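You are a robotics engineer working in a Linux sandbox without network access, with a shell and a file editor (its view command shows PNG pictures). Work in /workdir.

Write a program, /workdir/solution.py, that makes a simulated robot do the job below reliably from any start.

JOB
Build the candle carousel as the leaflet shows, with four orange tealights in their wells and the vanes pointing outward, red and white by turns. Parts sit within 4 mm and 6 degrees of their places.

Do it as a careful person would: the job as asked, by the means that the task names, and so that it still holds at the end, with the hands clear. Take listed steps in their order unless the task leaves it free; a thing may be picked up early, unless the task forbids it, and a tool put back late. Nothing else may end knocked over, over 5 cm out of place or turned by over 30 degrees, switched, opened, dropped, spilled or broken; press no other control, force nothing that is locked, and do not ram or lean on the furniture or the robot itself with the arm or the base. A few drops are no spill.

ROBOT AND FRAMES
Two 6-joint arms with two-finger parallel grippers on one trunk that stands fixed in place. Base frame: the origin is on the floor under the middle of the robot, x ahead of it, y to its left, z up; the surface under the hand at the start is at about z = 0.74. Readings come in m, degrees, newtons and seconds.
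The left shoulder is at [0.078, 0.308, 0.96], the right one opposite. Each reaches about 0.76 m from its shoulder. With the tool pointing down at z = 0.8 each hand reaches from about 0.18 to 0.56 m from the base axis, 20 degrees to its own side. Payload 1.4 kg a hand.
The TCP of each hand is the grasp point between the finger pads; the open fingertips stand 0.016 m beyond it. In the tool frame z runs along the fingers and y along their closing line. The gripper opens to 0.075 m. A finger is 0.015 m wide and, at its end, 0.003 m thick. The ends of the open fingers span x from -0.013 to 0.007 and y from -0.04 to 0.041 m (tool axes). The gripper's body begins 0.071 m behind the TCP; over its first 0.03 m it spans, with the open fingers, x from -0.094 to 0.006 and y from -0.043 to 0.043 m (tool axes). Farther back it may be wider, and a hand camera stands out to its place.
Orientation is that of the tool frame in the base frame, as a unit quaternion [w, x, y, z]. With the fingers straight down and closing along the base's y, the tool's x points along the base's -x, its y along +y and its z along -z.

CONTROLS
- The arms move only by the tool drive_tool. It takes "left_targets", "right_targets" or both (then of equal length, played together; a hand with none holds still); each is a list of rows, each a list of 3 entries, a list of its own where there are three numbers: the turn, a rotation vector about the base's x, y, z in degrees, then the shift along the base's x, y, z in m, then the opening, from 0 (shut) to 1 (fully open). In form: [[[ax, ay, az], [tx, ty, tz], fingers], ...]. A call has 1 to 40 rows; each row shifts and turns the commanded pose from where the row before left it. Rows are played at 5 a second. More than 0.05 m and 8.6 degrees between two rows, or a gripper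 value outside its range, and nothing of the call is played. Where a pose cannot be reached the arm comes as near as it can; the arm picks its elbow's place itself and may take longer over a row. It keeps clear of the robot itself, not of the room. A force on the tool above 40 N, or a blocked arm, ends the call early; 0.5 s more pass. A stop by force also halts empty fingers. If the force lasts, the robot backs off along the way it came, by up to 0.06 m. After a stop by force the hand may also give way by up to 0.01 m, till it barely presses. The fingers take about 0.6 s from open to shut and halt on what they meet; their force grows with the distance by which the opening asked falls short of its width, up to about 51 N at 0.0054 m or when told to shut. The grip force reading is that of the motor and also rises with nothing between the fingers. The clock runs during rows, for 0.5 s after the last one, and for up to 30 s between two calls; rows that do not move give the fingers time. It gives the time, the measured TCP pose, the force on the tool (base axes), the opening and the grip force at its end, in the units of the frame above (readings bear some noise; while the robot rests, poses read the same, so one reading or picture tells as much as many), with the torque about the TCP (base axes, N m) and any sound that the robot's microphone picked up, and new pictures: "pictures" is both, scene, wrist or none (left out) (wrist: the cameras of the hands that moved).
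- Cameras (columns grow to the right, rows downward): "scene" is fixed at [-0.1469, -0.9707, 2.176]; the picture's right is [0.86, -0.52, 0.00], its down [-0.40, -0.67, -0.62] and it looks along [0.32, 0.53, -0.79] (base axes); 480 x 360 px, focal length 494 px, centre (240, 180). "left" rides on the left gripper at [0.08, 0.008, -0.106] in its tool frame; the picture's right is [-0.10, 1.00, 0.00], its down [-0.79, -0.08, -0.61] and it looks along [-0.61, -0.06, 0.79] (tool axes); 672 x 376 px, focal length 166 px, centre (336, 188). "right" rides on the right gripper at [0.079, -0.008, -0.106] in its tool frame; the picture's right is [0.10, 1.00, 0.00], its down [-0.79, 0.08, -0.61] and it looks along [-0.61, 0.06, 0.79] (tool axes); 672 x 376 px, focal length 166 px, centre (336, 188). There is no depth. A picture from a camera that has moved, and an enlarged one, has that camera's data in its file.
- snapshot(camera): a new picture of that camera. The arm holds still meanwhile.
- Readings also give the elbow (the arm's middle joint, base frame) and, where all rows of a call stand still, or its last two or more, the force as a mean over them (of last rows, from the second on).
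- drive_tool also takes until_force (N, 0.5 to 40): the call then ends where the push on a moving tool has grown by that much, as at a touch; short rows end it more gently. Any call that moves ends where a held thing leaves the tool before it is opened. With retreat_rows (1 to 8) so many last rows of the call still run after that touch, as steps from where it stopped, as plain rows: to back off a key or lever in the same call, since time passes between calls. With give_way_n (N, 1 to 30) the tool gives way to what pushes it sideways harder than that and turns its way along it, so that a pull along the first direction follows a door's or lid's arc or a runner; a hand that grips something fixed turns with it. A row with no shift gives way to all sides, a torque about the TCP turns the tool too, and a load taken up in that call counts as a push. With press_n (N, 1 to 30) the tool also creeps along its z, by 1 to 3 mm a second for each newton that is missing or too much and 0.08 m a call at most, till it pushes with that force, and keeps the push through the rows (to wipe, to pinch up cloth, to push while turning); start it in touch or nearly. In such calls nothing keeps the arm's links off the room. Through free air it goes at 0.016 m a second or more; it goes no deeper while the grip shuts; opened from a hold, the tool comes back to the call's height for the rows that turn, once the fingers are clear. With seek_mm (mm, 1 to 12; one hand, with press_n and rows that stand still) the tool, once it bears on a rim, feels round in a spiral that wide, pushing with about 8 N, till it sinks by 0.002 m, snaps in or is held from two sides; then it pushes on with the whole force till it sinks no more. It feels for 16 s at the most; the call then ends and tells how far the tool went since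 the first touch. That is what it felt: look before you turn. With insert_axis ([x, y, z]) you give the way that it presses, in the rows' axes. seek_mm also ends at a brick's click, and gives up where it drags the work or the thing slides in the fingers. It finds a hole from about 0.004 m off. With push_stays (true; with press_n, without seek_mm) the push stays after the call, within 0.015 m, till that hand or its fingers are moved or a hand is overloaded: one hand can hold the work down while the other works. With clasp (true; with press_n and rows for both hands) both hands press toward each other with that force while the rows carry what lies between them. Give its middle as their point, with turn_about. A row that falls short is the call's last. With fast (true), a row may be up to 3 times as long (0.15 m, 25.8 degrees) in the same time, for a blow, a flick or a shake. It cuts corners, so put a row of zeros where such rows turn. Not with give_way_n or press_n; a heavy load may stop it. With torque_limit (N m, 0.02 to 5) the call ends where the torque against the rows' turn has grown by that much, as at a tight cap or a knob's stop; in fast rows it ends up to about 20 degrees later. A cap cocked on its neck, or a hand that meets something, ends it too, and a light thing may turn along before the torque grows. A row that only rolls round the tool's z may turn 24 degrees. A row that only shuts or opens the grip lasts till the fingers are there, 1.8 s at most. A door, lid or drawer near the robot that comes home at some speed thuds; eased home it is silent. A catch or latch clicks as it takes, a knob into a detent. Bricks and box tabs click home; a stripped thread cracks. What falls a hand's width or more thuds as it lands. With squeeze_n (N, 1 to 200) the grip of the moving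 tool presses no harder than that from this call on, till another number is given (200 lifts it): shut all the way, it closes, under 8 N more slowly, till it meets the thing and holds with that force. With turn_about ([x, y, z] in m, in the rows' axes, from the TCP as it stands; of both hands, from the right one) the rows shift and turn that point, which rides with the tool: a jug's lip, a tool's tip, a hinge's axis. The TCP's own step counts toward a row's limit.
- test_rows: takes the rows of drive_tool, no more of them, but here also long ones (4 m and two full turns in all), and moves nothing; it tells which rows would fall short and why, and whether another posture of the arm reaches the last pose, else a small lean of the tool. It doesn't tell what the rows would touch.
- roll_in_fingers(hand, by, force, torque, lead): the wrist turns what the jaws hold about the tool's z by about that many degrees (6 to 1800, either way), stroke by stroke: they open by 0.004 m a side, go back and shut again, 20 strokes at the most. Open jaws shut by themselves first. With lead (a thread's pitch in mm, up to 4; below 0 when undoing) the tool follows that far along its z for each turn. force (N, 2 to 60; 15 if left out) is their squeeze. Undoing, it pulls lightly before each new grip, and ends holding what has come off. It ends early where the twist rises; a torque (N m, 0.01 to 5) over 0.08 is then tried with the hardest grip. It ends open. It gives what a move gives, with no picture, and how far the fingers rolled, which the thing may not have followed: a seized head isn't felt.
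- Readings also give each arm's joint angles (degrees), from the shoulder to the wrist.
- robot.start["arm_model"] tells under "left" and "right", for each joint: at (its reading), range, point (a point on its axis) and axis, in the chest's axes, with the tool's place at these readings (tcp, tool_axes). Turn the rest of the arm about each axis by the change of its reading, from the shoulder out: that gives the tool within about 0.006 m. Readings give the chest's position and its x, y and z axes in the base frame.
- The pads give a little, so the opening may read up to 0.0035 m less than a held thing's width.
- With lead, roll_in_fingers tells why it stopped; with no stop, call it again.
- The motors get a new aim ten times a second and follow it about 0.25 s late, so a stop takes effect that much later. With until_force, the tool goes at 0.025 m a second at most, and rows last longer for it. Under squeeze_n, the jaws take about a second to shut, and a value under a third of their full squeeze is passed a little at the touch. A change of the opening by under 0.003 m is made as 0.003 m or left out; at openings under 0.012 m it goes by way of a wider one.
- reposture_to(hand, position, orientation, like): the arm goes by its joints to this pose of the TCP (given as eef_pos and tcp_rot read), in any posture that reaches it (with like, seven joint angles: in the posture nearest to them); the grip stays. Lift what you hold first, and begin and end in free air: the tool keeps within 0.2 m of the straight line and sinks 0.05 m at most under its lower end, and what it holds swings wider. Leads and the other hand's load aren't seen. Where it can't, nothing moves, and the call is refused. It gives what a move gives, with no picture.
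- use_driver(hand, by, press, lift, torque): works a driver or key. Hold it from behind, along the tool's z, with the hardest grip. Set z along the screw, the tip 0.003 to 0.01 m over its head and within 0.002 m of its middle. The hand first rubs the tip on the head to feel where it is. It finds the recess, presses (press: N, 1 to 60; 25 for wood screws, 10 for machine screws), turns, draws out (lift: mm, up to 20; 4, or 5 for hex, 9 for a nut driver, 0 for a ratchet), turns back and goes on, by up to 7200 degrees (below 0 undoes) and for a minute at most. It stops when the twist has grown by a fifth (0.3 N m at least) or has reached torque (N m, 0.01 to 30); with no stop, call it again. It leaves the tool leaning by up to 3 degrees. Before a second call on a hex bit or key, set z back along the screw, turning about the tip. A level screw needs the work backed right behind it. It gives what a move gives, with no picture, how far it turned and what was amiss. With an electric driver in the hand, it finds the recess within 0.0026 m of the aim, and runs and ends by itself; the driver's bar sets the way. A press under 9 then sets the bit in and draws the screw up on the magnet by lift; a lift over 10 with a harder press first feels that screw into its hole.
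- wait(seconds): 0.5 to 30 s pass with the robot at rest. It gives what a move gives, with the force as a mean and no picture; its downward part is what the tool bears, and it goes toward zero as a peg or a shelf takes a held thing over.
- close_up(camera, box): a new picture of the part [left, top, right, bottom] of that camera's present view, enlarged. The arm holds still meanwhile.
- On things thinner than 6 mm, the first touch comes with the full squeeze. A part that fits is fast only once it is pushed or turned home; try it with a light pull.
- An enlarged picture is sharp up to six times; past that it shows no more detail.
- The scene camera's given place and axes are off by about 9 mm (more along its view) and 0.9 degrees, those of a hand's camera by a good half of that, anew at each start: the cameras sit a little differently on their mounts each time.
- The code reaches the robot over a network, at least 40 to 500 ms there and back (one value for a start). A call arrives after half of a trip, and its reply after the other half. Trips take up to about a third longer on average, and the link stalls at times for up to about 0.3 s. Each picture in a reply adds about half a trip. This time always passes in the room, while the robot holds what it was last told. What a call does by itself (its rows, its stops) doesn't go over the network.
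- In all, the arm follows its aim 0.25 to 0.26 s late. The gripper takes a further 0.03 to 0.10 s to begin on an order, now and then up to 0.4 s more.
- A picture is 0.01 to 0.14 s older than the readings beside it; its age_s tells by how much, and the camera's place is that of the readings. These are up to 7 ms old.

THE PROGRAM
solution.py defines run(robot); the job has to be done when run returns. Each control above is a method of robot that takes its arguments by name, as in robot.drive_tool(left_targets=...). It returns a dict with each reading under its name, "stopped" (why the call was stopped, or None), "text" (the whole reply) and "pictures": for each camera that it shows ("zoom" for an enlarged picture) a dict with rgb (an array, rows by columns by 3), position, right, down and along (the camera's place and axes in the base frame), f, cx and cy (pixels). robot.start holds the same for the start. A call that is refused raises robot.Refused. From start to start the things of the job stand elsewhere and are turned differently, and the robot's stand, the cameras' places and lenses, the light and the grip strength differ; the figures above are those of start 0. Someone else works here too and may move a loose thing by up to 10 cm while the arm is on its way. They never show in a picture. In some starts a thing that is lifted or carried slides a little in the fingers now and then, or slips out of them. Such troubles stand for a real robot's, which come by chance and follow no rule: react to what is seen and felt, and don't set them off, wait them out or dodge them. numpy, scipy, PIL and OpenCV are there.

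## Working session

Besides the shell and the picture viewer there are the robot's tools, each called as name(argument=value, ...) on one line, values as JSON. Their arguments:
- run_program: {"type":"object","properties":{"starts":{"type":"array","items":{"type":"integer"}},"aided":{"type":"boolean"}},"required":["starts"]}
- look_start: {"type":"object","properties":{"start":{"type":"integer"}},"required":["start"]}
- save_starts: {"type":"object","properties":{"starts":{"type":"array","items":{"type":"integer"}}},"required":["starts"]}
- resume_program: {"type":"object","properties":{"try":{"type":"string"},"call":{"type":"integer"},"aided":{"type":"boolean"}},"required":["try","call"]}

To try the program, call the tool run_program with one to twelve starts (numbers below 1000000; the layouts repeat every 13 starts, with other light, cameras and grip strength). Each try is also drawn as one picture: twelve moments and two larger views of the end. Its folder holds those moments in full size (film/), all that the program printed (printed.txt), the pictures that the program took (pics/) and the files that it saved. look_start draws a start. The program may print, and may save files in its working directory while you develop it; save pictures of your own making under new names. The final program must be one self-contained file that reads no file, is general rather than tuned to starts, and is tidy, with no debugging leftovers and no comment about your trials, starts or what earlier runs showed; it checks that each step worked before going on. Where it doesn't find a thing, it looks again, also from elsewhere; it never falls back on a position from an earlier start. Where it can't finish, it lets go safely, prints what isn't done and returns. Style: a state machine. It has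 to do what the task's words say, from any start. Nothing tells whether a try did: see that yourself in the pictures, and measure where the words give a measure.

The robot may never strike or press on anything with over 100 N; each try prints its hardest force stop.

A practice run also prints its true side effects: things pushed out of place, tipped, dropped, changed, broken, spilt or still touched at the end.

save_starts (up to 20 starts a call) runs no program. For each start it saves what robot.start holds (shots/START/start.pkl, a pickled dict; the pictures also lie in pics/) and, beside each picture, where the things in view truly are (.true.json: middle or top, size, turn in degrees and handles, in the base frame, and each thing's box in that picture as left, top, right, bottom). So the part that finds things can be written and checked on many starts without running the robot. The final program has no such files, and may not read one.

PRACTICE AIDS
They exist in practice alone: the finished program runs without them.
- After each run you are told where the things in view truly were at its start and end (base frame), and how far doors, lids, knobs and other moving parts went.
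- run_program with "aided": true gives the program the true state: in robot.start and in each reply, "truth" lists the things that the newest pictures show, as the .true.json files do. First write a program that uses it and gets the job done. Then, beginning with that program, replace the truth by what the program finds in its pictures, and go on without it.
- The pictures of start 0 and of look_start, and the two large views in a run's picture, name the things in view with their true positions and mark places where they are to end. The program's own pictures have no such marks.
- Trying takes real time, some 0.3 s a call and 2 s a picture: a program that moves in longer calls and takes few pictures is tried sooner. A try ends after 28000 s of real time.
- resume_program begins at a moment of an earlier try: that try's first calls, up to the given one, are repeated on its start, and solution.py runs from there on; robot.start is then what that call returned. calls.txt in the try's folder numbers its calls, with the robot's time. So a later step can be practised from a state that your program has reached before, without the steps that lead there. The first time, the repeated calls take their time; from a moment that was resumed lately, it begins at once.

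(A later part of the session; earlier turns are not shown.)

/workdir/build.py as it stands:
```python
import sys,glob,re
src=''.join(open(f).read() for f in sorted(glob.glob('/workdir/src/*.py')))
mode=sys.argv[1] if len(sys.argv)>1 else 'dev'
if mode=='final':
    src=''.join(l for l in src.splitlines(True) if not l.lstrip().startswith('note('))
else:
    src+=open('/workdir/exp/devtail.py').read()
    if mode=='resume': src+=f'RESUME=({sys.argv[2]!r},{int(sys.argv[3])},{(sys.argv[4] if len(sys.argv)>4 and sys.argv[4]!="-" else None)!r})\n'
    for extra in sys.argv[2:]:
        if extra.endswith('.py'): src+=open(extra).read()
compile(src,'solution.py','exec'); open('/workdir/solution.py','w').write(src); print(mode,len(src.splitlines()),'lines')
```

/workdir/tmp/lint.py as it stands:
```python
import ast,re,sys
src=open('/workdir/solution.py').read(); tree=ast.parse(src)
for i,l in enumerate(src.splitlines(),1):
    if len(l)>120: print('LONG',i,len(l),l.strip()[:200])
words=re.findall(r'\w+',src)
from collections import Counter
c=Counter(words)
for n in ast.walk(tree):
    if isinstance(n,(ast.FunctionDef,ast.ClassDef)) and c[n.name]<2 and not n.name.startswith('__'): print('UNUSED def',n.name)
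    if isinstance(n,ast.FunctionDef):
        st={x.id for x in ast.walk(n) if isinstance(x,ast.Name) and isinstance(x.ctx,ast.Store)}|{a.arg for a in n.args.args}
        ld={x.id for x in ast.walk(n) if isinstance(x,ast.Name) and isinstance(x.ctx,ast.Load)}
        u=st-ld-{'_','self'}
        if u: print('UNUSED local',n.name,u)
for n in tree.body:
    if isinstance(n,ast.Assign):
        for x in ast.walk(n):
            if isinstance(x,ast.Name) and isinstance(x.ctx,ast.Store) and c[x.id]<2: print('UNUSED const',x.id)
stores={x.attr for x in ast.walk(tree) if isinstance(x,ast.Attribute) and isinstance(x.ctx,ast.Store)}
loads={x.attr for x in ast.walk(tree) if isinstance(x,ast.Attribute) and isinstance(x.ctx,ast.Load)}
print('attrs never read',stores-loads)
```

```bash
cd /workdir && ./py build.py final && ./py tmp/lint.py; ./py build.py dev
```

```text
final 2694 lines
UNUSED local planner {'_turn'}
attrs never read set()
dev 2850 lines
```

run_program(starts=[1501,1502,1503,1504,1505,1506,1508,1509,1510,1511,1512,1513], aided=true)

```text
start 1501: the program ran to its end; ended at 1394 s after 895 calls; force stops 0; side effects: none; picture: runs/033_start1501/film.png
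truly, at the start (base frame, m): carousel base middle [0.369, 0.014, 0.753], turned 104.0 degrees; spindle middle [0.508, 0.386, 0.826], turned -92.0 degrees; wooden tree middle [0.468, 0.224, 0.787], turned 156.0 degrees; vane hub middle [0.308, 0.226, 0.764], turned -26.0 degrees; finial middle [0.505, 0.316, 0.786], turned -92.0 degrees; orange tealight middle [0.401, 0.427, 0.755], turned -55.0 degrees; orange tealight middle [0.358, 0.342, 0.756], turned 86.0 degrees; orange tealight middle [0.468, 0.415, 0.756], turned 8.0 degrees; orange tealight middle [0.444, 0.342, 0.756], turned 122.0 degrees; red vane middle [0.322, -0.123, 0.753], turned -158.0 degrees; white vane middle [0.414, -0.187, 0.765], turned -90.0 degrees; red vane middle [0.414, -0.299, 0.765], turned -90.0 degrees; white vane middle [0.288, -0.313, 0.752], turned -164.0 degrees; red vane middle [0.539, -0.176, 0.757], turned 121.0 degrees; white vane middle [0.494, -0.299, 0.765], turned -90.0 degrees; vane board middle [0.41, -0.245, 0.752], turned -90.0 degrees
truly, at the end (base frame, m): carousel base middle [0.369, 0.014, 0.753], turned 104.0 degrees; spindle middle [0.368, 0.014, 0.821], turned -146.0 degrees; wooden tree middle [0.368, 0.014, 0.804], turned 114.0 degrees; vane hub middle [0.368, 0.014, 0.894], turned 6.0 degrees; finial middle [0.367, 0.014, 0.924], turned -136.0 degrees; orange tealight middle [0.332, -0.047, 0.767], turned -177.0 degrees; orange tealight middle [0.429, -0.023, 0.767], turned 46.0 degrees; orange tealight middle [0.308, 0.051, 0.767], turned -17.0 degrees; orange tealight middle [0.404, 0.074, 0.767], turned 69.0 degrees; red vane middle [0.342, -0.042, 0.91], turned -114.0 degrees; white vane middle [0.403, -0.036, 0.91], turned -54.0 degrees;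 red vane middle [0.332, 0.064, 0.91], turned 126.0 degrees; white vane middle [0.306, 0.008, 0.91], turned -174.0 degrees; red vane middle [0.429, 0.02, 0.91], turned 6.0 degrees; white vane middle [0.393, 0.07, 0.91], turned 66.0 degrees; spindle board middle [0.411, 0.311, 0.755], turned -92.0 degrees
SETBACK 318 the left arm fell short
The carousel is built.

start 1502: the program ran to its end; ended at 1636 s after 964 calls; force stops 0; side effects: none; picture: runs/033_start1502/film.png
truly, at the start (base frame, m): carousel base middle [0.539, 0.006, 0.753], turned -89.0 degrees; spindle middle [0.617, 0.376, 0.826], turned -94.0 degrees; wooden tree middle [0.597, 0.23, 0.787], turned -94.0 degrees; vane hub middle [0.398, 0.179, 0.76], turned 21.0 degrees; finial middle [0.612, 0.307, 0.786], turned -94.0 degrees; orange tealight middle [0.383, 0.382, 0.754], turned 97.0 degrees; orange tealight middle [0.41, 0.31, 0.756], turned -166.0 degrees; orange tealight middle [0.47, 0.375, 0.756], turned -179.0 degrees; orange tealight middle [0.562, 0.311, 0.756], turned 80.0 degrees; red vane middle [0.355, -0.194, 0.747], turned -121.0 degrees; white vane middle [0.514, -0.187, 0.765], turned -90.0 degrees; red vane middle [0.514, -0.299, 0.765], turned -90.0 degrees; white vane middle [0.434, -0.299, 0.765], turned -90.0 degrees; red vane middle [0.641, -0.141, 0.752], turned 69.0 degrees; white vane middle [0.594, -0.299, 0.765], turned -90.0 degrees; spindle board middle [0.517, 0.305, 0.755], turned -94.0 degrees
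truly, at the end (base frame, m): carousel base middle [0.539, 0.006, 0.753], turned -89.0 degrees; spindle middle [0.538, 0.006, 0.821], turned -162.0 degrees; wooden tree middle [0.539, 0.006, 0.804], turned -121.0 degrees; vane hub middle [0.538, 0.007, 0.894], turned 172.0 degrees; finial middle [0.539, 0.008, 0.924], turned -143.0 degrees; orange tealight middle [0.489, -0.044, 0.767], turned -52.0 degrees; orange tealight middle [0.587, 0.057, 0.767], turned 170.0 degrees; orange tealight middle [0.488, 0.055, 0.767], turned 142.0 degrees; orange tealight middle [0.589, -0.043, 0.767], turned 50.0 degrees; red vane middle [0.576, 0.056, 0.91], turned 52.0 degrees; white vane middle [0.599, -0.001, 0.91], turned -8.0 degrees; red vane middle [0.477, 0.016, 0.91], turned 172.0 degrees; white vane middle [0.5, -0.041, 0.91], turned -128.0 degrees; red vane middle [0.561, -0.049, 0.911], turned -68.0 degrees; white vane middle [0.515, 0.065, 0.909], turned 112.0 degrees; vane board middle [0.496, -0.246, 0.752], turned -90.0 degrees
SETBACK 483 the white vane sticks in its rack
The carousel is built.

start 1503: the program ran to its end; ended at 1719 s after 1039 calls; force stops 1, the hardest at 43 N; side effects: cr hub is still touched; cr vane5 is still touched; picture: runs/033_start1503/film.png
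truly, at the start (base frame, m): carousel base middle [0.454, 0.103, 0.753], turned -68.0 degrees; spindle middle [0.555, 0.433, 0.826], turned -90.0 degrees; wooden tree middle [0.641, 0.27, 0.773], turned -177.0 degrees; vane hub middle [0.456, 0.289, 0.764], turned -90.0 degrees; finial middle [0.554, 0.363, 0.786], turned -90.0 degrees; orange tealight middle [0.321, 0.447, 0.754], turned -44.0 degrees; orange tealight middle [0.378, 0.298, 0.756], turned 74.0 degrees; orange tealight middle [0.447, 0.437, 0.756], turned -136.0 degrees; orange tealight middle [0.485, 0.358, 0.756], turned 24.0 degrees; red vane middle [0.341, -0.098, 0.752], turned -77.0 degrees; white vane middle [0.457, -0.122, 0.765], turned -87.0 degrees; red vane middle [0.462, -0.234, 0.765], turned -87.0 degrees; white vane middle [0.383, -0.238, 0.765], turned -87.0 degrees; red vane middle [0.626, -0.119, 0.749], turned -83.0 degrees; white vane middle [0.542, -0.23, 0.765], turned -87.0 degrees; spindle board middle [0.46, 0.355, 0.755], turned -90.0 degrees
truly, at the end (base frame, m): carousel base middle [0.446, 0.098, 0.753], turned -73.0 degrees; spindle middle [0.446, 0.099, 0.821], turned -128.0 degrees; wooden tree middle [0.447, 0.099, 0.804], turned 138.0 degrees; vane hub middle [0.309, 0.371, 0.985], turned -46.0 degrees; finial middle [0.554, 0.364, 0.786], turned -90.0 degrees; orange tealight middle [0.509, 0.065, 0.767], turned 160.0 degrees; orange tealight middle [0.413, 0.036, 0.767], turned 20.0 degrees; orange tealight middle [0.48, 0.16, 0.767], turned -171.0 degrees; orange tealight middle [0.384, 0.132, 0.767], turned -19.0 degrees; red vane middle [0.37, 0.387, 0.991], turned 14.0 degrees; white vane middle [0.354, 0.328, 0.995], turned -46.0 degrees; red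 vane middle [0.462, -0.234, 0.765], turned -87.0 degrees; white vane middle [0.327, 0.431, 0.996], turned 75.0 degrees; red vane middle [0.626, -0.119, 0.749], turned -83.0 degrees; white vane middle [0.253, 0.357, 1.011], turned -166.0 degrees; spindle board middle [0.46, 0.356, 0.755], turned -90.0 degrees
SETBACK 438 the hub does not sit in its place
SETBACK 449 the hub is not where it was
SETBACK 492 the hub is not found
SETBACK 533 the hub does not sit in its place
SETBACK 546 the hub is not where it was
SETBACK 588 the hub is not found
SETBACK 986 the left arm fell short
SETBACK 989 the left arm fell short
SETBACK 992 the left arm fell short
SETBACK 995 the left arm fell short
SETBACK 998 the left arm fell short
SETBACK 1001 the left arm fell short
SETBACK 1004 the left arm fell short
SETBACK 1007 the left arm fell short
SETBACK 1011 the left arm fell short
SETBACK 1015 the left arm fell short
SETBACK 1019 the left arm fell short
SETBACK 1023 the left arm fell short
SETBACK 1027 the left arm fell short
SETBACK 1031 the left arm fell short
SETBACK 1035 the left arm fell short
Not in place: red vane, white vane, red vane, finial (the left arm fell short).

start 1504: the program ran to its end; ended at 1377 s after 859 calls; force stops 0; side effects: none; picture: runs/033_start1504/film.png
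truly, at the start (base frame, m): carousel base middle [0.394, -0.038, 0.753], turned 89.0 degrees; spindle middle [0.568, 0.34, 0.826], turned -101.0 degrees; wooden tree middle [0.562, 0.136, 0.778], turned 48.0 degrees; vane hub middle [0.469, 0.142, 0.76], turned -3.0 degrees; finial middle [0.553, 0.272, 0.786], turned -101.0 degrees; orange tealight middle [0.4, 0.374, 0.756], turned -1.0 degrees; orange tealight middle [0.341, 0.294, 0.756], turned -107.0 degrees; orange tealight middle [0.475, 0.378, 0.756], turned 77.0 degrees; orange tealight middle [0.461, 0.29, 0.756], turned 119.0 degrees; red vane middle [0.355, -0.183, 0.753], turned 134.0 degrees; white vane middle [0.468, -0.222, 0.765], turned -95.0 degrees; red vane middle [0.457, -0.333, 0.765], turned -95.0 degrees; white vane middle [0.313, -0.325, 0.752], turned 108.0 degrees; red vane middle [0.571, -0.164, 0.752], turned 118.0 degrees; white vane middle [0.537, -0.341, 0.765], turned -95.0 degrees; vane board middle [0.458, -0.279, 0.752], turned -95.0 degrees
truly, at the end (base frame, m): carousel base middle [0.394, -0.038, 0.753], turned 89.0 degrees; spindle middle [0.395, -0.037, 0.821], turned -161.0 degrees; wooden tree middle [0.395, -0.038, 0.804], turned 22.0 degrees; vane hub middle [0.396, -0.037, 0.894], turned -77.0 degrees; finial middle [0.396, -0.037, 0.924], turned -144.0 degrees; orange tealight middle [0.343, -0.086, 0.767], turned -100.0 degrees; orange tealight middle [0.443, -0.088, 0.767], turned 150.0 degrees; orange tealight middle [0.344, 0.014, 0.767], turned 21.0 degrees; orange tealight middle [0.444, 0.012, 0.767], turned 80.0 degrees; red vane middle [0.337, -0.019, 0.91], turned 163.0 degrees; white vane middle [0.382, 0.023, 0.91], turned 103.0 degrees; red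 vane middle [0.44, 0.005, 0.909], turned 43.0 degrees; white vane middle [0.351, -0.079, 0.911], turned -137.0 degrees; red vane middle [0.41, -0.097, 0.91], turned -77.0 degrees; white vane middle [0.455, -0.055, 0.91], turned -17.0 degrees; spindle board middle [0.46, 0.282, 0.755], turned -101.0 degrees
SETBACK 713 the red vane offers no grip where it lies
The carousel is built.

start 1505: the program ran to its end; ended at 1461 s after 939 calls; force stops 0; side effects: none; picture: runs/033_start1505/film.png
truly, at the start (base frame, m): carousel base middle [0.433, 0.073, 0.753], turned 34.0 degrees; spindle middle [0.537, 0.411, 0.826], turned -88.0 degrees; wooden tree middle [0.232, 0.202, 0.758], turned 55.0 degrees; vane hub middle [0.399, 0.254, 0.764], turned 15.0 degrees; finial middle [0.538, 0.342, 0.786], turned -88.0 degrees; orange tealight middle [0.299, 0.369, 0.753], turned -5.0 degrees; orange tealight middle [0.364, 0.348, 0.756], turned 139.0 degrees; orange tealight middle [0.431, 0.419, 0.756], turned 114.0 degrees; orange tealight middle [0.475, 0.349, 0.756], turned -163.0 degrees; red vane middle [0.254, -0.128, 0.746], turned -148.0 degrees; white vane middle [0.411, -0.168, 0.765], turned -92.0 degrees; red vane middle [0.407, -0.28, 0.765], turned -92.0 degrees; white vane middle [0.294, -0.33, 0.75], turned -15.0 degrees; red vane middle [0.545, -0.119, 0.747], turned 102.0 degrees; white vane middle [0.487, -0.283, 0.765], turned -92.0 degrees; spindle board middle [0.445, 0.331, 0.755], turned -88.0 degrees
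truly, at the end (base frame, m): carousel base middle [0.433, 0.073, 0.753], turned 34.0 degrees; spindle middle [0.433, 0.073, 0.821], turned -115.0 degrees; wooden tree middle [0.433, 0.073, 0.804], turned -79.0 degrees; vane hub middle [0.433, 0.074, 0.894], turned 9.0 degrees; finial middle [0.432, 0.074, 0.924], turned -104.0 degrees; orange tealight middle [0.502, 0.06, 0.767], turned -150.0 degrees; orange tealight middle [0.419, 0.004, 0.767], turned 91.0 degrees; orange tealight middle [0.445, 0.143, 0.767], turned 71.0 degrees; orange tealight middle [0.363, 0.086, 0.767], turned 157.0 degrees; red vane middle [0.471, 0.026, 0.911], turned -51.0 degrees; white vane middle [0.411, 0.017, 0.91], turned -111.0 degrees; red vane middle [0.372, 0.064, 0.909], turned -171.0 degrees; white vane middle [0.493, 0.084, 0.911], turned 9.0 degrees; red vane middle [0.455, 0.131, 0.91], turned 69.0 degrees; white vane middle [0.394, 0.122, 0.909], turned 129.0 degrees; vane board middle [0.406, -0.226, 0.752], turned -92.0 degrees
SETBACK 854 the red vane does not go in
The carousel is built.

start 1506: the program ran to its end; ended at 1884 s after 1133 calls; force stops 0; side effects: none; picture: runs/033_start1506/film.png
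truly, at the start (base frame, m): carousel base middle [0.511, 0.042, 0.753], turned -4.0 degrees; spindle middle [0.638, 0.372, 0.826], turned -87.0 degrees; wooden tree middle [0.644, 0.22, 0.787], turned -67.0 degrees; vane hub middle [0.531, 0.189, 0.764], turned -127.0 degrees; finial middle [0.641, 0.302, 0.786], turned -87.0 degrees; orange tealight middle [0.436, 0.378, 0.756], turned -26.0 degrees; orange tealight middle [0.443, 0.24, 0.756], turned -32.0 degrees; orange tealight middle [0.568, 0.393, 0.756], turned 149.0 degrees; orange tealight middle [0.547, 0.298, 0.756], turned 133.0 degrees; red vane middle [0.391, -0.117, 0.752], turned 77.0 degrees; white vane middle [0.514, -0.187, 0.765], turned -90.0 degrees; red vane middle [0.514, -0.299, 0.765], turned -90.0 degrees; white vane middle [0.413, -0.259, 0.762], turned -67.0 degrees; red vane middle [0.656, -0.173, 0.752], turned -32.0 degrees; white vane middle [0.594, -0.299, 0.765], turned -90.0 degrees; vane board middle [0.51, -0.245, 0.752], turned -90.0 degrees
truly, at the end (base frame, m): carousel base middle [0.511, 0.042, 0.753], turned -4.0 degrees; spindle middle [0.512, 0.042, 0.821], turned -119.0 degrees; wooden tree middle [0.511, 0.042, 0.804], turned -99.0 degrees; vane hub middle [0.513, 0.043, 0.894], turned -132.0 degrees; finial middle [0.513, 0.043, 0.924], turned -132.0 degrees; orange tealight middle [0.557, -0.011, 0.767], turned -74.0 degrees; orange tealight middle [0.564, 0.088, 0.767], turned -49.0 degrees; orange tealight middle [0.465, 0.096, 0.767], turned 104.0 degrees; orange tealight middle [0.457, -0.003, 0.767], turned 105.0 degrees; red vane middle [0.573, 0.03, 0.909], turned -12.0 degrees; white vane middle [0.532, -0.015, 0.91], turned -72.0 degrees; red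 vane middle [0.494, 0.101, 0.91], turned 108.0 degrees; white vane middle [0.554, 0.088, 0.909], turned 48.0 degrees; red vane middle [0.472, -0.002, 0.911], turned -132.0 degrees; white vane middle [0.453, 0.056, 0.911], turned 168.0 degrees; vane board middle [0.511, -0.245, 0.752], turned -90.0 degrees
SETBACK 502 the red vane is not where it was
SETBACK 983 the red vane had to be laid down
The carousel is built.

start 1508: the program ran to its end; ended at 1045 s after 632 calls; force stops 1, the hardest at 51 N; side effects: cr vane1 is still touched; picture: runs/033_start1508/film.png
truly, at the start (base frame, m): carousel base middle [0.471, -0.081, 0.753], turned -163.0 degrees; spindle middle [0.581, 0.295, 0.826], turned -88.0 degrees; wooden tree middle [0.393, 0.147, 0.787], turned 177.0 degrees; vane hub middle [0.504, 0.146, 0.764], turned 6.0 degrees; finial middle [0.583, 0.225, 0.786], turned -88.0 degrees; orange tealight middle [0.347, 0.252, 0.753], turned 85.0 degrees; orange tealight middle [0.413, 0.207, 0.756], turned 8.0 degrees; orange tealight middle [0.472, 0.322, 0.756], turned -46.0 degrees; orange tealight middle [0.535, 0.232, 0.756], turned -134.0 degrees; red vane middle [0.364, -0.262, 0.756], turned 18.0 degrees; white vane middle [0.467, -0.268, 0.765], turned -92.0 degrees; red vane middle [0.464, -0.38, 0.765], turned -92.0 degrees; white vane middle [0.309, -0.376, 0.751], turned 139.0 degrees; red vane middle [0.556, -0.3, 0.752], turned 175.0 degrees; white vane middle [0.544, -0.383, 0.765], turned -92.0 degrees; vane board middle [0.461, -0.326, 0.752], turned -92.0 degrees
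truly, at the end (base frame, m): carousel base middle [0.518, -0.061, 0.753], turned -130.0 degrees; spindle middle [0.452, -0.025, 0.783], turned -135.0 degrees; wooden tree middle [0.463, -0.033, 0.786], turned -37.0 degrees; vane hub middle [0.393, 0.019, 0.77], turned 67.0 degrees; finial middle [0.583, 0.225, 0.786], turned -88.0 degrees; orange tealight middle [0.512, 0.009, 0.767], turned 157.0 degrees; orange tealight middle [0.607, -0.16, 0.747], turned 8.0 degrees; orange tealight middle [0.43, -0.064, 0.773], turned -52.0 degrees; orange tealight middle [0.588, -0.054, 0.767], turned -171.0 degrees; red vane middle [0.365, -0.263, 0.756], turned 18.0 degrees; white vane middle [0.214, -0.38, 1.019], turned 169.0 degrees; red vane middle [0.328, 0.144, 0.75], turned 55.0 degrees; white vane middle [0.309, -0.376, 0.751], turned 139.0 degrees; red vane middle [0.556, -0.3, 0.752], turned 175.0 degrees; white vane middle [0.384, 0.104, 0.754], turned 69.0 degrees; vane board middle [0.462, -0.326, 0.752], turned -92.0 degrees
SETBACK 573 the right arm fell short
SETBACK 577 the right arm fell short
SETBACK 581 the right arm fell short
SETBACK 585 the right arm fell short
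SETBACK 589 the right arm fell short
SETBACK 593 the right arm fell short
SETBACK 597 the right arm fell short
SETBACK 601 the right arm fell short
SETBACK 605 the right arm fell short
SETBACK 609 the right arm fell short
SETBACK 613 the right arm fell short
SETBACK 617 the right arm fell short
SETBACK 621 the right arm fell short
SETBACK 625 the right arm fell short
SETBACK 629 the right arm fell short
Not in place: red vane, white vane, red vane, white vane, finial (the right arm fell short).

start 1509: the program ran to its end; ended at 1327 s after 848 calls; force stops 0; side effects: none; picture: runs/033_start1509/film.png
truly, at the start (base frame, m): carousel base middle [0.466, -0.062, 0.753], turned -63.0 degrees; spindle middle [0.555, 0.294, 0.826], turned -89.0 degrees; wooden tree middle [0.344, 0.145, 0.787], turned 173.0 degrees; vane hub middle [0.463, 0.114, 0.764], turned 57.0 degrees; finial middle [0.554, 0.225, 0.786], turned -89.0 degrees; orange tealight middle [0.313, 0.308, 0.752], turned 77.0 degrees; orange tealight middle [0.421, 0.266, 0.756], turned -72.0 degrees; orange tealight middle [0.486, 0.297, 0.756], turned 112.0 degrees; orange tealight middle [0.495, 0.202, 0.756], turned 75.0 degrees; red vane middle [0.312, -0.291, 0.751], turned 170.0 degrees; white vane middle [0.458, -0.282, 0.765], turned -89.0 degrees; red vane middle [0.46, -0.394, 0.765], turned -89.0 degrees; white vane middle [0.365, -0.436, 0.752], turned -117.0 degrees; red vane middle [0.542, -0.293, 0.756], turned 32.0 degrees; white vane middle [0.548, -0.402, 0.756], turned -37.0 degrees; vane board middle [0.455, -0.34, 0.752], turned -89.0 degrees
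truly, at the end (base frame, m): carousel base middle [0.466, -0.062, 0.753], turned -63.0 degrees; spindle middle [0.467, -0.062, 0.821], turned -132.0 degrees; wooden tree middle [0.467, -0.062, 0.804], turned 108.0 degrees; vane hub middle [0.468, -0.061, 0.894], turned 31.0 degrees; finial middle [0.469, -0.062, 0.924], turned -120.0 degrees; orange tealight middle [0.488, 0.006, 0.767], turned -45.0 degrees; orange tealight middle [0.533, -0.083, 0.767], turned -99.0 degrees; orange tealight middle [0.444, -0.128, 0.767], turned 59.0 degrees; orange tealight middle [0.399, -0.039, 0.767], turned 35.0 degrees; red vane middle [0.522, -0.091, 0.909], turned -29.0 degrees; white vane middle [0.47, -0.123, 0.91], turned -89.0 degrees; red vane middle [0.416, -0.094, 0.911], turned -149.0 degrees; white vane middle [0.415, -0.032, 0.911], turned 151.0 degrees; red vane middle [0.468, 0.0, 0.91], turned 91.0 degrees; white vane middle [0.521, -0.03, 0.909], turned 31.0 degrees; vane board middle [0.455, -0.34, 0.752], turned -89.0 degrees
The carousel is built.

start 1510: the program ran to its end; ended at 1440 s after 862 calls; force stops 0; side effects: none; picture: runs/033_start1510/film.png
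truly, at the start (base frame, m): carousel base middle [0.464, 0.003, 0.753], turned 104.0 degrees; spindle middle [0.554, 0.387, 0.826], turned -89.0 degrees; wooden tree middle [0.38, 0.208, 0.787], turned -10.0 degrees; vane hub middle [0.606, 0.223, 0.761], turned -103.0 degrees; finial middle [0.554, 0.317, 0.786], turned -89.0 degrees; orange tealight middle [0.341, 0.36, 0.756], turned 18.0 degrees; orange tealight middle [0.335, 0.285, 0.756], turned -49.0 degrees; orange tealight middle [0.478, 0.383, 0.756], turned 145.0 degrees; orange tealight middle [0.426, 0.322, 0.756], turned -86.0 degrees; red vane middle [0.34, -0.179, 0.755], turned 135.0 degrees; white vane middle [0.446, -0.18, 0.765], turned -89.0 degrees; red vane middle [0.454, -0.328, 0.753], turned -114.0 degrees; white vane middle [0.356, -0.27, 0.76], turned -14.0 degrees; red vane middle [0.602, -0.169, 0.747], turned -98.0 degrees; white vane middle [0.528, -0.29, 0.765], turned -89.0 degrees; vane board middle [0.443, -0.238, 0.752], turned -89.0 degrees
truly, at the end (base frame, m): carousel base middle [0.464, 0.003, 0.753], turned 104.0 degrees; spindle middle [0.463, 0.003, 0.821], turned -145.0 degrees; wooden tree middle [0.464, 0.003, 0.804], turned -38.0 degrees; vane hub middle [0.463, 0.003, 0.894], turned 140.0 degrees; finial middle [0.462, 0.003, 0.924], turned -123.0 degrees; orange tealight middle [0.426, -0.056, 0.767], turned -46.0 degrees; orange tealight middle [0.523, -0.034, 0.767], turned -127.0 degrees; orange tealight middle [0.403, 0.04, 0.767], turned 100.0 degrees; orange tealight middle [0.5, 0.064, 0.767], turned -116.0 degrees; red vane middle [0.416, 0.043, 0.91], turned 140.0 degrees; white vane middle [0.474, 0.063, 0.91], turned 80.0 degrees; red vane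 middle [0.452, -0.058, 0.91], turned -100.0 degrees; white vane middle [0.405, -0.018, 0.91], turned -160.0 degrees; red vane middle [0.52, 0.024, 0.91], turned 20.0 degrees; white vane middle [0.51, -0.037, 0.91], turned -40.0 degrees; vane board middle [0.443, -0.238, 0.752], turned -89.0 degrees
The carousel is built.

start 1511: the program ran to its end; ended at 1722 s after 1072 calls; force stops 0; side effects: none; picture: runs/033_start1511/film.png
truly, at the start (base frame, m): carousel base middle [0.541, 0.082, 0.753], turned -92.0 degrees; spindle middle [0.607, 0.465, 0.826], turned -94.0 degrees; wooden tree middle [0.51, 0.297, 0.787], turned 170.0 degrees; vane hub middle [0.391, 0.317, 0.764], turned 51.0 degrees; finial middle [0.601, 0.396, 0.786], turned -94.0 degrees; orange tealight middle [0.437, 0.522, 0.753], turned -52.0 degrees; orange tealight middle [0.366, 0.454, 0.753], turned -93.0 degrees; orange tealight middle [0.498, 0.469, 0.756], turned -12.0 degrees; orange tealight middle [0.549, 0.405, 0.756], turned 50.0 degrees; red vane middle [0.378, -0.052, 0.756], turned -22.0 degrees; white vane middle [0.506, -0.086, 0.756], turned -8.0 degrees; red vane middle [0.509, -0.194, 0.765], turned -89.0 degrees; white vane middle [0.429, -0.195, 0.765], turned -89.0 degrees; red vane middle [0.587, -0.081, 0.765], turned -89.0 degrees; white vane middle [0.589, -0.193, 0.765], turned -89.0 degrees; spindle board middle [0.507, 0.394, 0.755], turned -94.0 degrees
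truly, at the end (base frame, m): carousel base middle [0.541, 0.082, 0.753], turned -92.0 degrees; spindle middle [0.541, 0.082, 0.821], turned -115.0 degrees; wooden tree middle [0.541, 0.082, 0.804], turned 158.0 degrees; vane hub middle [0.542, 0.083, 0.894], turned 164.0 degrees; finial middle [0.543, 0.083, 0.924], turned -133.0 degrees; orange tealight middle [0.492, 0.134, 0.767], turned -149.0 degrees; orange tealight middle [0.588, 0.03, 0.767], turned 122.0 degrees; orange tealight middle [0.592, 0.13, 0.767], turned -46.0 degrees; orange tealight middle [0.488, 0.033, 0.767], turned 3.0 degrees; red vane middle [0.586, 0.125, 0.909], turned 44.0 degrees; white vane middle [0.601, 0.066, 0.908], turned -16.0 degrees; red vane middle [0.557, 0.023, 0.91], turned -76.0 degrees; white vane middle [0.528, 0.142, 0.91], turned 104.0 degrees; red vane middle [0.483, 0.1, 0.912], turned 164.0 degrees; white vane middle [0.498, 0.04, 0.911], turned -136.0 degrees; spindle board middle [0.507, 0.394, 0.755], turned -94.0 degrees
SETBACK 68 the tealight is not where it was
The carousel is built.

start 1512: the program ran to its end; ended at 2177 s after 1168 calls; force stops 0; side effects: none; picture: runs/033_start1512/film.png
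truly, at the start (base frame, m): carousel base middle [0.475, 0.121, 0.753], turned 96.0 degrees; spindle middle [0.555, 0.483, 0.826], turned -90.0 degrees; wooden tree middle [0.335, 0.206, 0.758], turned -11.0 degrees; vane hub middle [0.606, 0.328, 0.761], turned -158.0 degrees; finial middle [0.554, 0.413, 0.786], turned -90.0 degrees; orange tealight middle [0.37, 0.508, 0.756], turned 99.0 degrees; orange tealight middle [0.321, 0.426, 0.754], turned -23.0 degrees; orange tealight middle [0.487, 0.482, 0.756], turned -13.0 degrees; orange tealight middle [0.41, 0.401, 0.756], turned -120.0 degrees; red vane middle [0.365, 0.002, 0.753], turned -8.0 degrees; white vane middle [0.464, -0.087, 0.765], turned -90.0 degrees; red vane middle [0.464, -0.199, 0.765], turned -90.0 degrees; white vane middle [0.38, -0.237, 0.752], turned -85.0 degrees; red vane middle [0.612, -0.084, 0.749], turned -109.0 degrees; white vane middle [0.544, -0.199, 0.765], turned -90.0 degrees; spindle board middle [0.46, 0.405, 0.755], turned -90.0 degrees
truly, at the end (base frame, m): carousel base middle [0.475, 0.121, 0.753], turned 96.0 degrees; spindle middle [0.475, 0.122, 0.821], turned -145.0 degrees; wooden tree middle [0.475, 0.122, 0.804], turned 44.0 degrees; vane hub middle [0.476, 0.122, 0.894], turned -162.0 degrees; finial middle [0.476, 0.122, 0.924], turned -125.0 degrees; orange tealight middle [0.518, 0.177, 0.767], turned 47.0 degrees; orange tealight middle [0.53, 0.078, 0.767], turned -171.0 degrees; orange tealight middle [0.419, 0.166, 0.767], turned -52.0 degrees; orange tealight middle [0.43, 0.066, 0.767], turned -172.0 degrees; red vane middle [0.43, 0.163, 0.91], turned 139.0 degrees; white vane middle [0.489, 0.182, 0.909], turned 79.0 degrees; red vane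 middle [0.534, 0.142, 0.909], turned 18.0 degrees; white vane middle [0.418, 0.103, 0.911], turned -162.0 degrees; red vane middle [0.464, 0.062, 0.911], turned -102.0 degrees; white vane middle [0.522, 0.082, 0.91], turned -42.0 degrees; spindle board middle [0.46, 0.405, 0.755], turned -90.0 degrees
SETBACK 195 the tealight is not where it was
SETBACK 529 the fingers missed the white vane
SETBACK 717 no grip is found for the white vane
SETBACK 850 the red vane offers no grip where it lies
SETBACK 971 no grip is found for the red vane
SETBACK 988 the red vane offers no grip where it lies
SETBACK 1010 the red vane offers no grip where it lies
SETBACK 1024 the red vane offers no grip where it lies
The carousel is built.

start 1513: the program ran to its end; ended at 1497 s after 987 calls; force stops 0; side effects: none; picture: runs/033_start1513/film.png
truly, at the start (base frame, m): carousel base middle [0.479, 0.01, 0.753], turned -95.0 degrees; spindle middle [0.57, 0.41, 0.826], turned -81.0 degrees; wooden tree middle [0.601, 0.19, 0.778], turned 134.0 degrees; vane hub middle [0.498, 0.203, 0.763], turned 48.0 degrees; finial middle [0.579, 0.341, 0.786], turned -81.0 degrees; orange tealight middle [0.381, 0.403, 0.756], turned -117.0 degrees; orange tealight middle [0.346, 0.31, 0.753], turned -29.0 degrees; orange tealight middle [0.453, 0.377, 0.756], turned -45.0 degrees; orange tealight middle [0.471, 0.305, 0.756], turned 94.0 degrees; red vane middle [0.319, -0.152, 0.756], turned 174.0 degrees; white vane middle [0.464, -0.187, 0.765], turned -90.0 degrees; red vane middle [0.464, -0.299, 0.765], turned -90.0 degrees; white vane middle [0.323, -0.312, 0.752], turned -147.0 degrees; red vane middle [0.544, -0.187, 0.765], turned -90.0 degrees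; white vane middle [0.544, -0.299, 0.765], turned -90.0 degrees; vane board middle [0.46, -0.245, 0.752], turned -90.0 degrees
truly, at the end (base frame, m): carousel base middle [0.479, 0.01, 0.753], turned -95.0 degrees; spindle middle [0.48, 0.01, 0.821], turned -119.0 degrees; wooden tree middle [0.48, 0.01, 0.804], turned 111.0 degrees; vane hub middle [0.481, 0.01, 0.894], turned -162.0 degrees; finial middle [0.482, 0.01, 0.924], turned -118.0 degrees; orange tealight middle [0.533, 0.056, 0.767], turned -160.0 degrees; orange tealight middle [0.525, -0.043, 0.767], turned 19.0 degrees; orange tealight middle [0.425, -0.035, 0.767], turned -104.0 degrees; orange tealight middle [0.433, 0.065, 0.767], turned 65.0 degrees; red vane middle [0.469, -0.05, 0.909], turned -102.0 degrees; white vane middle [0.494, 0.07, 0.91], turned 78.0 degrees; red vane middle [0.436, 0.051, 0.911], turned 138.0 degrees; white vane middle [0.527, -0.031, 0.909], turned -42.0 degrees; red vane middle [0.54, 0.029, 0.909], turned 18.0 degrees; white vane middle [0.423, -0.009, 0.911], turned -162.0 degrees; spindle board middle [0.487, 0.319, 0.755], turned -81.0 degrees
SETBACK 894 the white vane does not go in
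The carousel is built.
```

```bash
cd /workdir && ls && wc -l src/*.py && cat nt.sh && W=170 ./nt.sh 033_start1508 545 590 "zzzz" | head -150
```

```text
build.py
dev.py
exp
nt.sh
pics
py
rp.py
runs
shots
solution.py
src
start0
tmp
tools_montage.py
   186 src/a_geom.py
   156 src/b_shapes.py
   242 src/c_sight.py
   106 src/d_grips.py
   163 src/d_parts.py
   123 src/e_belief.py
   267 src/f_arm.py
   254 src/g_scene.py
   486 src/h_plan.py
   417 src/i_skills.py
   327 src/j_job.py
  2727 total
#!/bin/bash
# nt.sh run from to [exclude-regex]
awk -v a=$2 -v b=${3:-99999} '($1+0>=a && $1+0<=b) || (/^   / && p) {p=1; print; next} {p=0}' runs/$1/notes.txt | grep -v -E "^[0-9]+ (${4:-move|nudge})" | sed -E 's/ +/ /g; s/\[ /[/g; s/ \]/]/g; s/F None//; s/clock None//' | cut -c1-${W:-210}
545 width 7.0 8.0
546 move right [-0.02 -3.71 -2.45 6.18 -0. -0.02] [-0.01 -0.21 -0.03 0.04 0.02 0.]
547 measure right vane board ok sup 0.99 shown 3.02 r 0.12 [-0.42 1.11 -0.42 0.16 0.04 -0.01]
549 measure right white vane ok sup 0.97 shown 0.82 r 0.12 [-0.06 1.04 0.06 0.11 0.18 0.03]
549 state CARRY white vane  real 816 cpu 55
549 carry 0.69 fit
549 state FIT white vane  real 816 cpu 55
550 move right [35.29 -8.04 -20.65 12.55 55.37 142.01] [0.04 -0.15 0.2 -0.12 0.05 -0.17]
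551 measure right white vane ok sup 0.97 shown 0.82 r 0.12 [0.25 0.1 -0.4 0.08 0.21 0.22]
552 measure right hub ok sup 0.99 shown 0.52 r 0.20 [3.11 -2.41 -1.47 0.04 -0.11 -0.39]
552 measure right white vane ok sup 0.98 shown 0.82 r 0.12 [0.23 0.01 -0.15 0.02 -0. 0.1]
553 move left [35.96 43.25 -25.81 -57.3 -38.69 0.44] [0.03 -0.11 0.23 0.08 0.1 0.15]
554 measure left hub ok sup 0.95 shown 1.41 r 0.22 [0.49 -1.62 0.49 -0.01 0.05 0.04]
554 measure left white vane NO sup 0.48 shown 1.23 r 0.18 [-0.27 -0.66 -0.32 0.24 -0.34 -0.12]
554 track white vane 1.08 0.97 [2.41 1.7 -0.68 -0.02 -0.19 -0.28]
555 measure right hub ok sup 1.00 shown 0.55 r 0.20 [2.66 -0.98 -2.09 0.19 0.08 -0.12]
555 measure right white vane ok sup 0.94 shown 0.81 r 0.12 [-0.3 0.15 0.22 -0.09 0.03 0.12]
555 steer 6 [-0.87 -1. -14.83 -1.24 1.52 -0.4]
556 nudge [0. 1.8 -0. 0.42 -0. 0.] [0.12 1.83 -0.13 0.68 0.08 0.06] [0 0 0 0 0 0]
556 steer 6 [1.11 -0.2 -0.95 0.16 -0.35 -0.41]
557 nudge [0. -0. 0. -0. 0.33 1.05] [0.06 -0.07 0.05 0.04 0.29 0.71] [0 0 0 0 0 0]
557 steer 6 [0.93 0.01 -1.39 0.1 -0.07 0.24]
558 nudge [0. 0.2 0. -0. 0.22 0.86] [0.06 0.07 -0. 0.02 0.39 0.93] [0 0 0 0 1 1]
558 steer 6 [0.25 0.21 -1.19 0.06 0.26 1.1]
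560 measure left hub ok sup 0.99 shown 1.21 r 0.22 [-0.01 -1.54 -0.81 0.09 0.05 0.03]
560 measure left white vane ok sup 0.94 shown 1.07 r 0.18 [0.74 0.74 0.07 0.08 -0.1 0.01]
561 measure right hub ok sup 1.00 shown 0.76 r 0.19 [2.18 0.02 -1.23 0.21 0.04 0.07]
561 measure right white vane ok sup 0.97 shown 0.81 r 0.12 [-0.45 0.14 0.29 -0.04 0.07 0.05]
561 steer 4 [-0.32 0.93 -3.93 -0.1 0.58 1.15]
562 nudge [0. 0.47 0. -0. -0.3 0.] [0.06 0.25 -0.08 0.08 -0.15 0.05] [0 0 0 0 0 0]
562 steer 4 [0.14 0.14 -2.24 -0.12 0.29 1.11]
563 nudge [0. 0.28 0. -0. -0. 0.] [0. 0.32 -0. -0.01 0.06 0.02] [0 1 0 0 0 0]
563 steer 4 [-0.09 0.31 0.12 0.11 0.09 1.15]
565 measure left hub ok sup 0.97 shown 1.09 r 0.22 [0.09 -1.47 -0.69 0.07 -0. 0.04]
565 measure left white vane ok sup 0.95 shown 1.06 r 0.19 [0.38 1.45 0.43 0.07 -0.11 0.04]
566 measure right hub ok sup 1.00 shown 0.83 r 0.19 [2.06 -0.84 -1.27 0.11 0.08 -0.01]
566 measure right white vane ok sup 0.97 shown 0.81 r 0.12 [-0.52 0.1 0.31 -0.03 0.07 -0.01]
566 steer 4 [-0.54 0.68 -0.81 0.07 0.22 1.18]
567 nudge [0. -0. 0. -0. -0.26 0.] [0.01 0.05 0. 0.01 -0.15 0.03] [0 0 0 0 0 0]
567 steer 4 [-0.18 0.11 -0.26 -0.05 0.08 1.15]
569 measure left hub ok sup 0.98 shown 1.09 r 0.22 [0.07 -1.43 -0.68 0.05 -0.05 0.04]
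569 measure left white vane ok sup 0.96 shown 1.06 r 0.19 [0.09 1.77 0.43 0.09 -0.08 0.02]
570 measure right hub ok sup 1.00 shown 0.84 r 0.19 [2.03 -0.92 -1.38 0.12 0.1 -0.02]
570 measure right white vane ok sup 0.97 shown 0.81 r 0.12 [-0.59 0.15 0.36 -0. 0.06 -0.04]
570 steer 4 [-0.53 0.4 -0.82 -0.05 0.18 1.2]
570 enter right tip [1.25 0.01 4.82] tilt [0.98 -1.44 -0.03] sd [0.14 0.15 0.13 0.13 0.13 0.18] q [35.21 33.71 69.77 62.77 113.48 56.03]  true[420. -55. 931.] d[10.09 -3.
570 steer -3 [-0.92 0.29 -7.81 -0.57 0.92 1.2]
571 nudge [0. 0.96 -0. 0. -0.36 -1.02] [0.04 1.15 -0.07 0.13 -0.36 -0.86] [0 0 0 0 0 0]
571 steer -10 [0.29 0.04 -6.3 -0.1 0.06 0.21]
572 nudge [0. 0.82 0. -0.23 -0. 0.] [-0.06 0.11 0. -0.08 -0.02 -0.19] [0 1 0 0 0 0]
572 steer -12 [-0.02 0.17 -6.95 -0.01 -0.02 0.06]
573 setback the right arm fell short
573 state RECOVER white vane clock 966.8 real 852 cpu 57
577 setback the right arm fell short
577 state RECOVER white vane clock 971.2 real 856 cpu 57
581 setback the right arm fell short
581 state RECOVER white vane clock 975.7 real 860 cpu 57
585 setback the right arm fell short
585 state RECOVER white vane clock 980.1 real 865 cpu 57
589 setback the right arm fell short
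589 state RECOVER white vane clock 984.5 real 870 cpu 57
```

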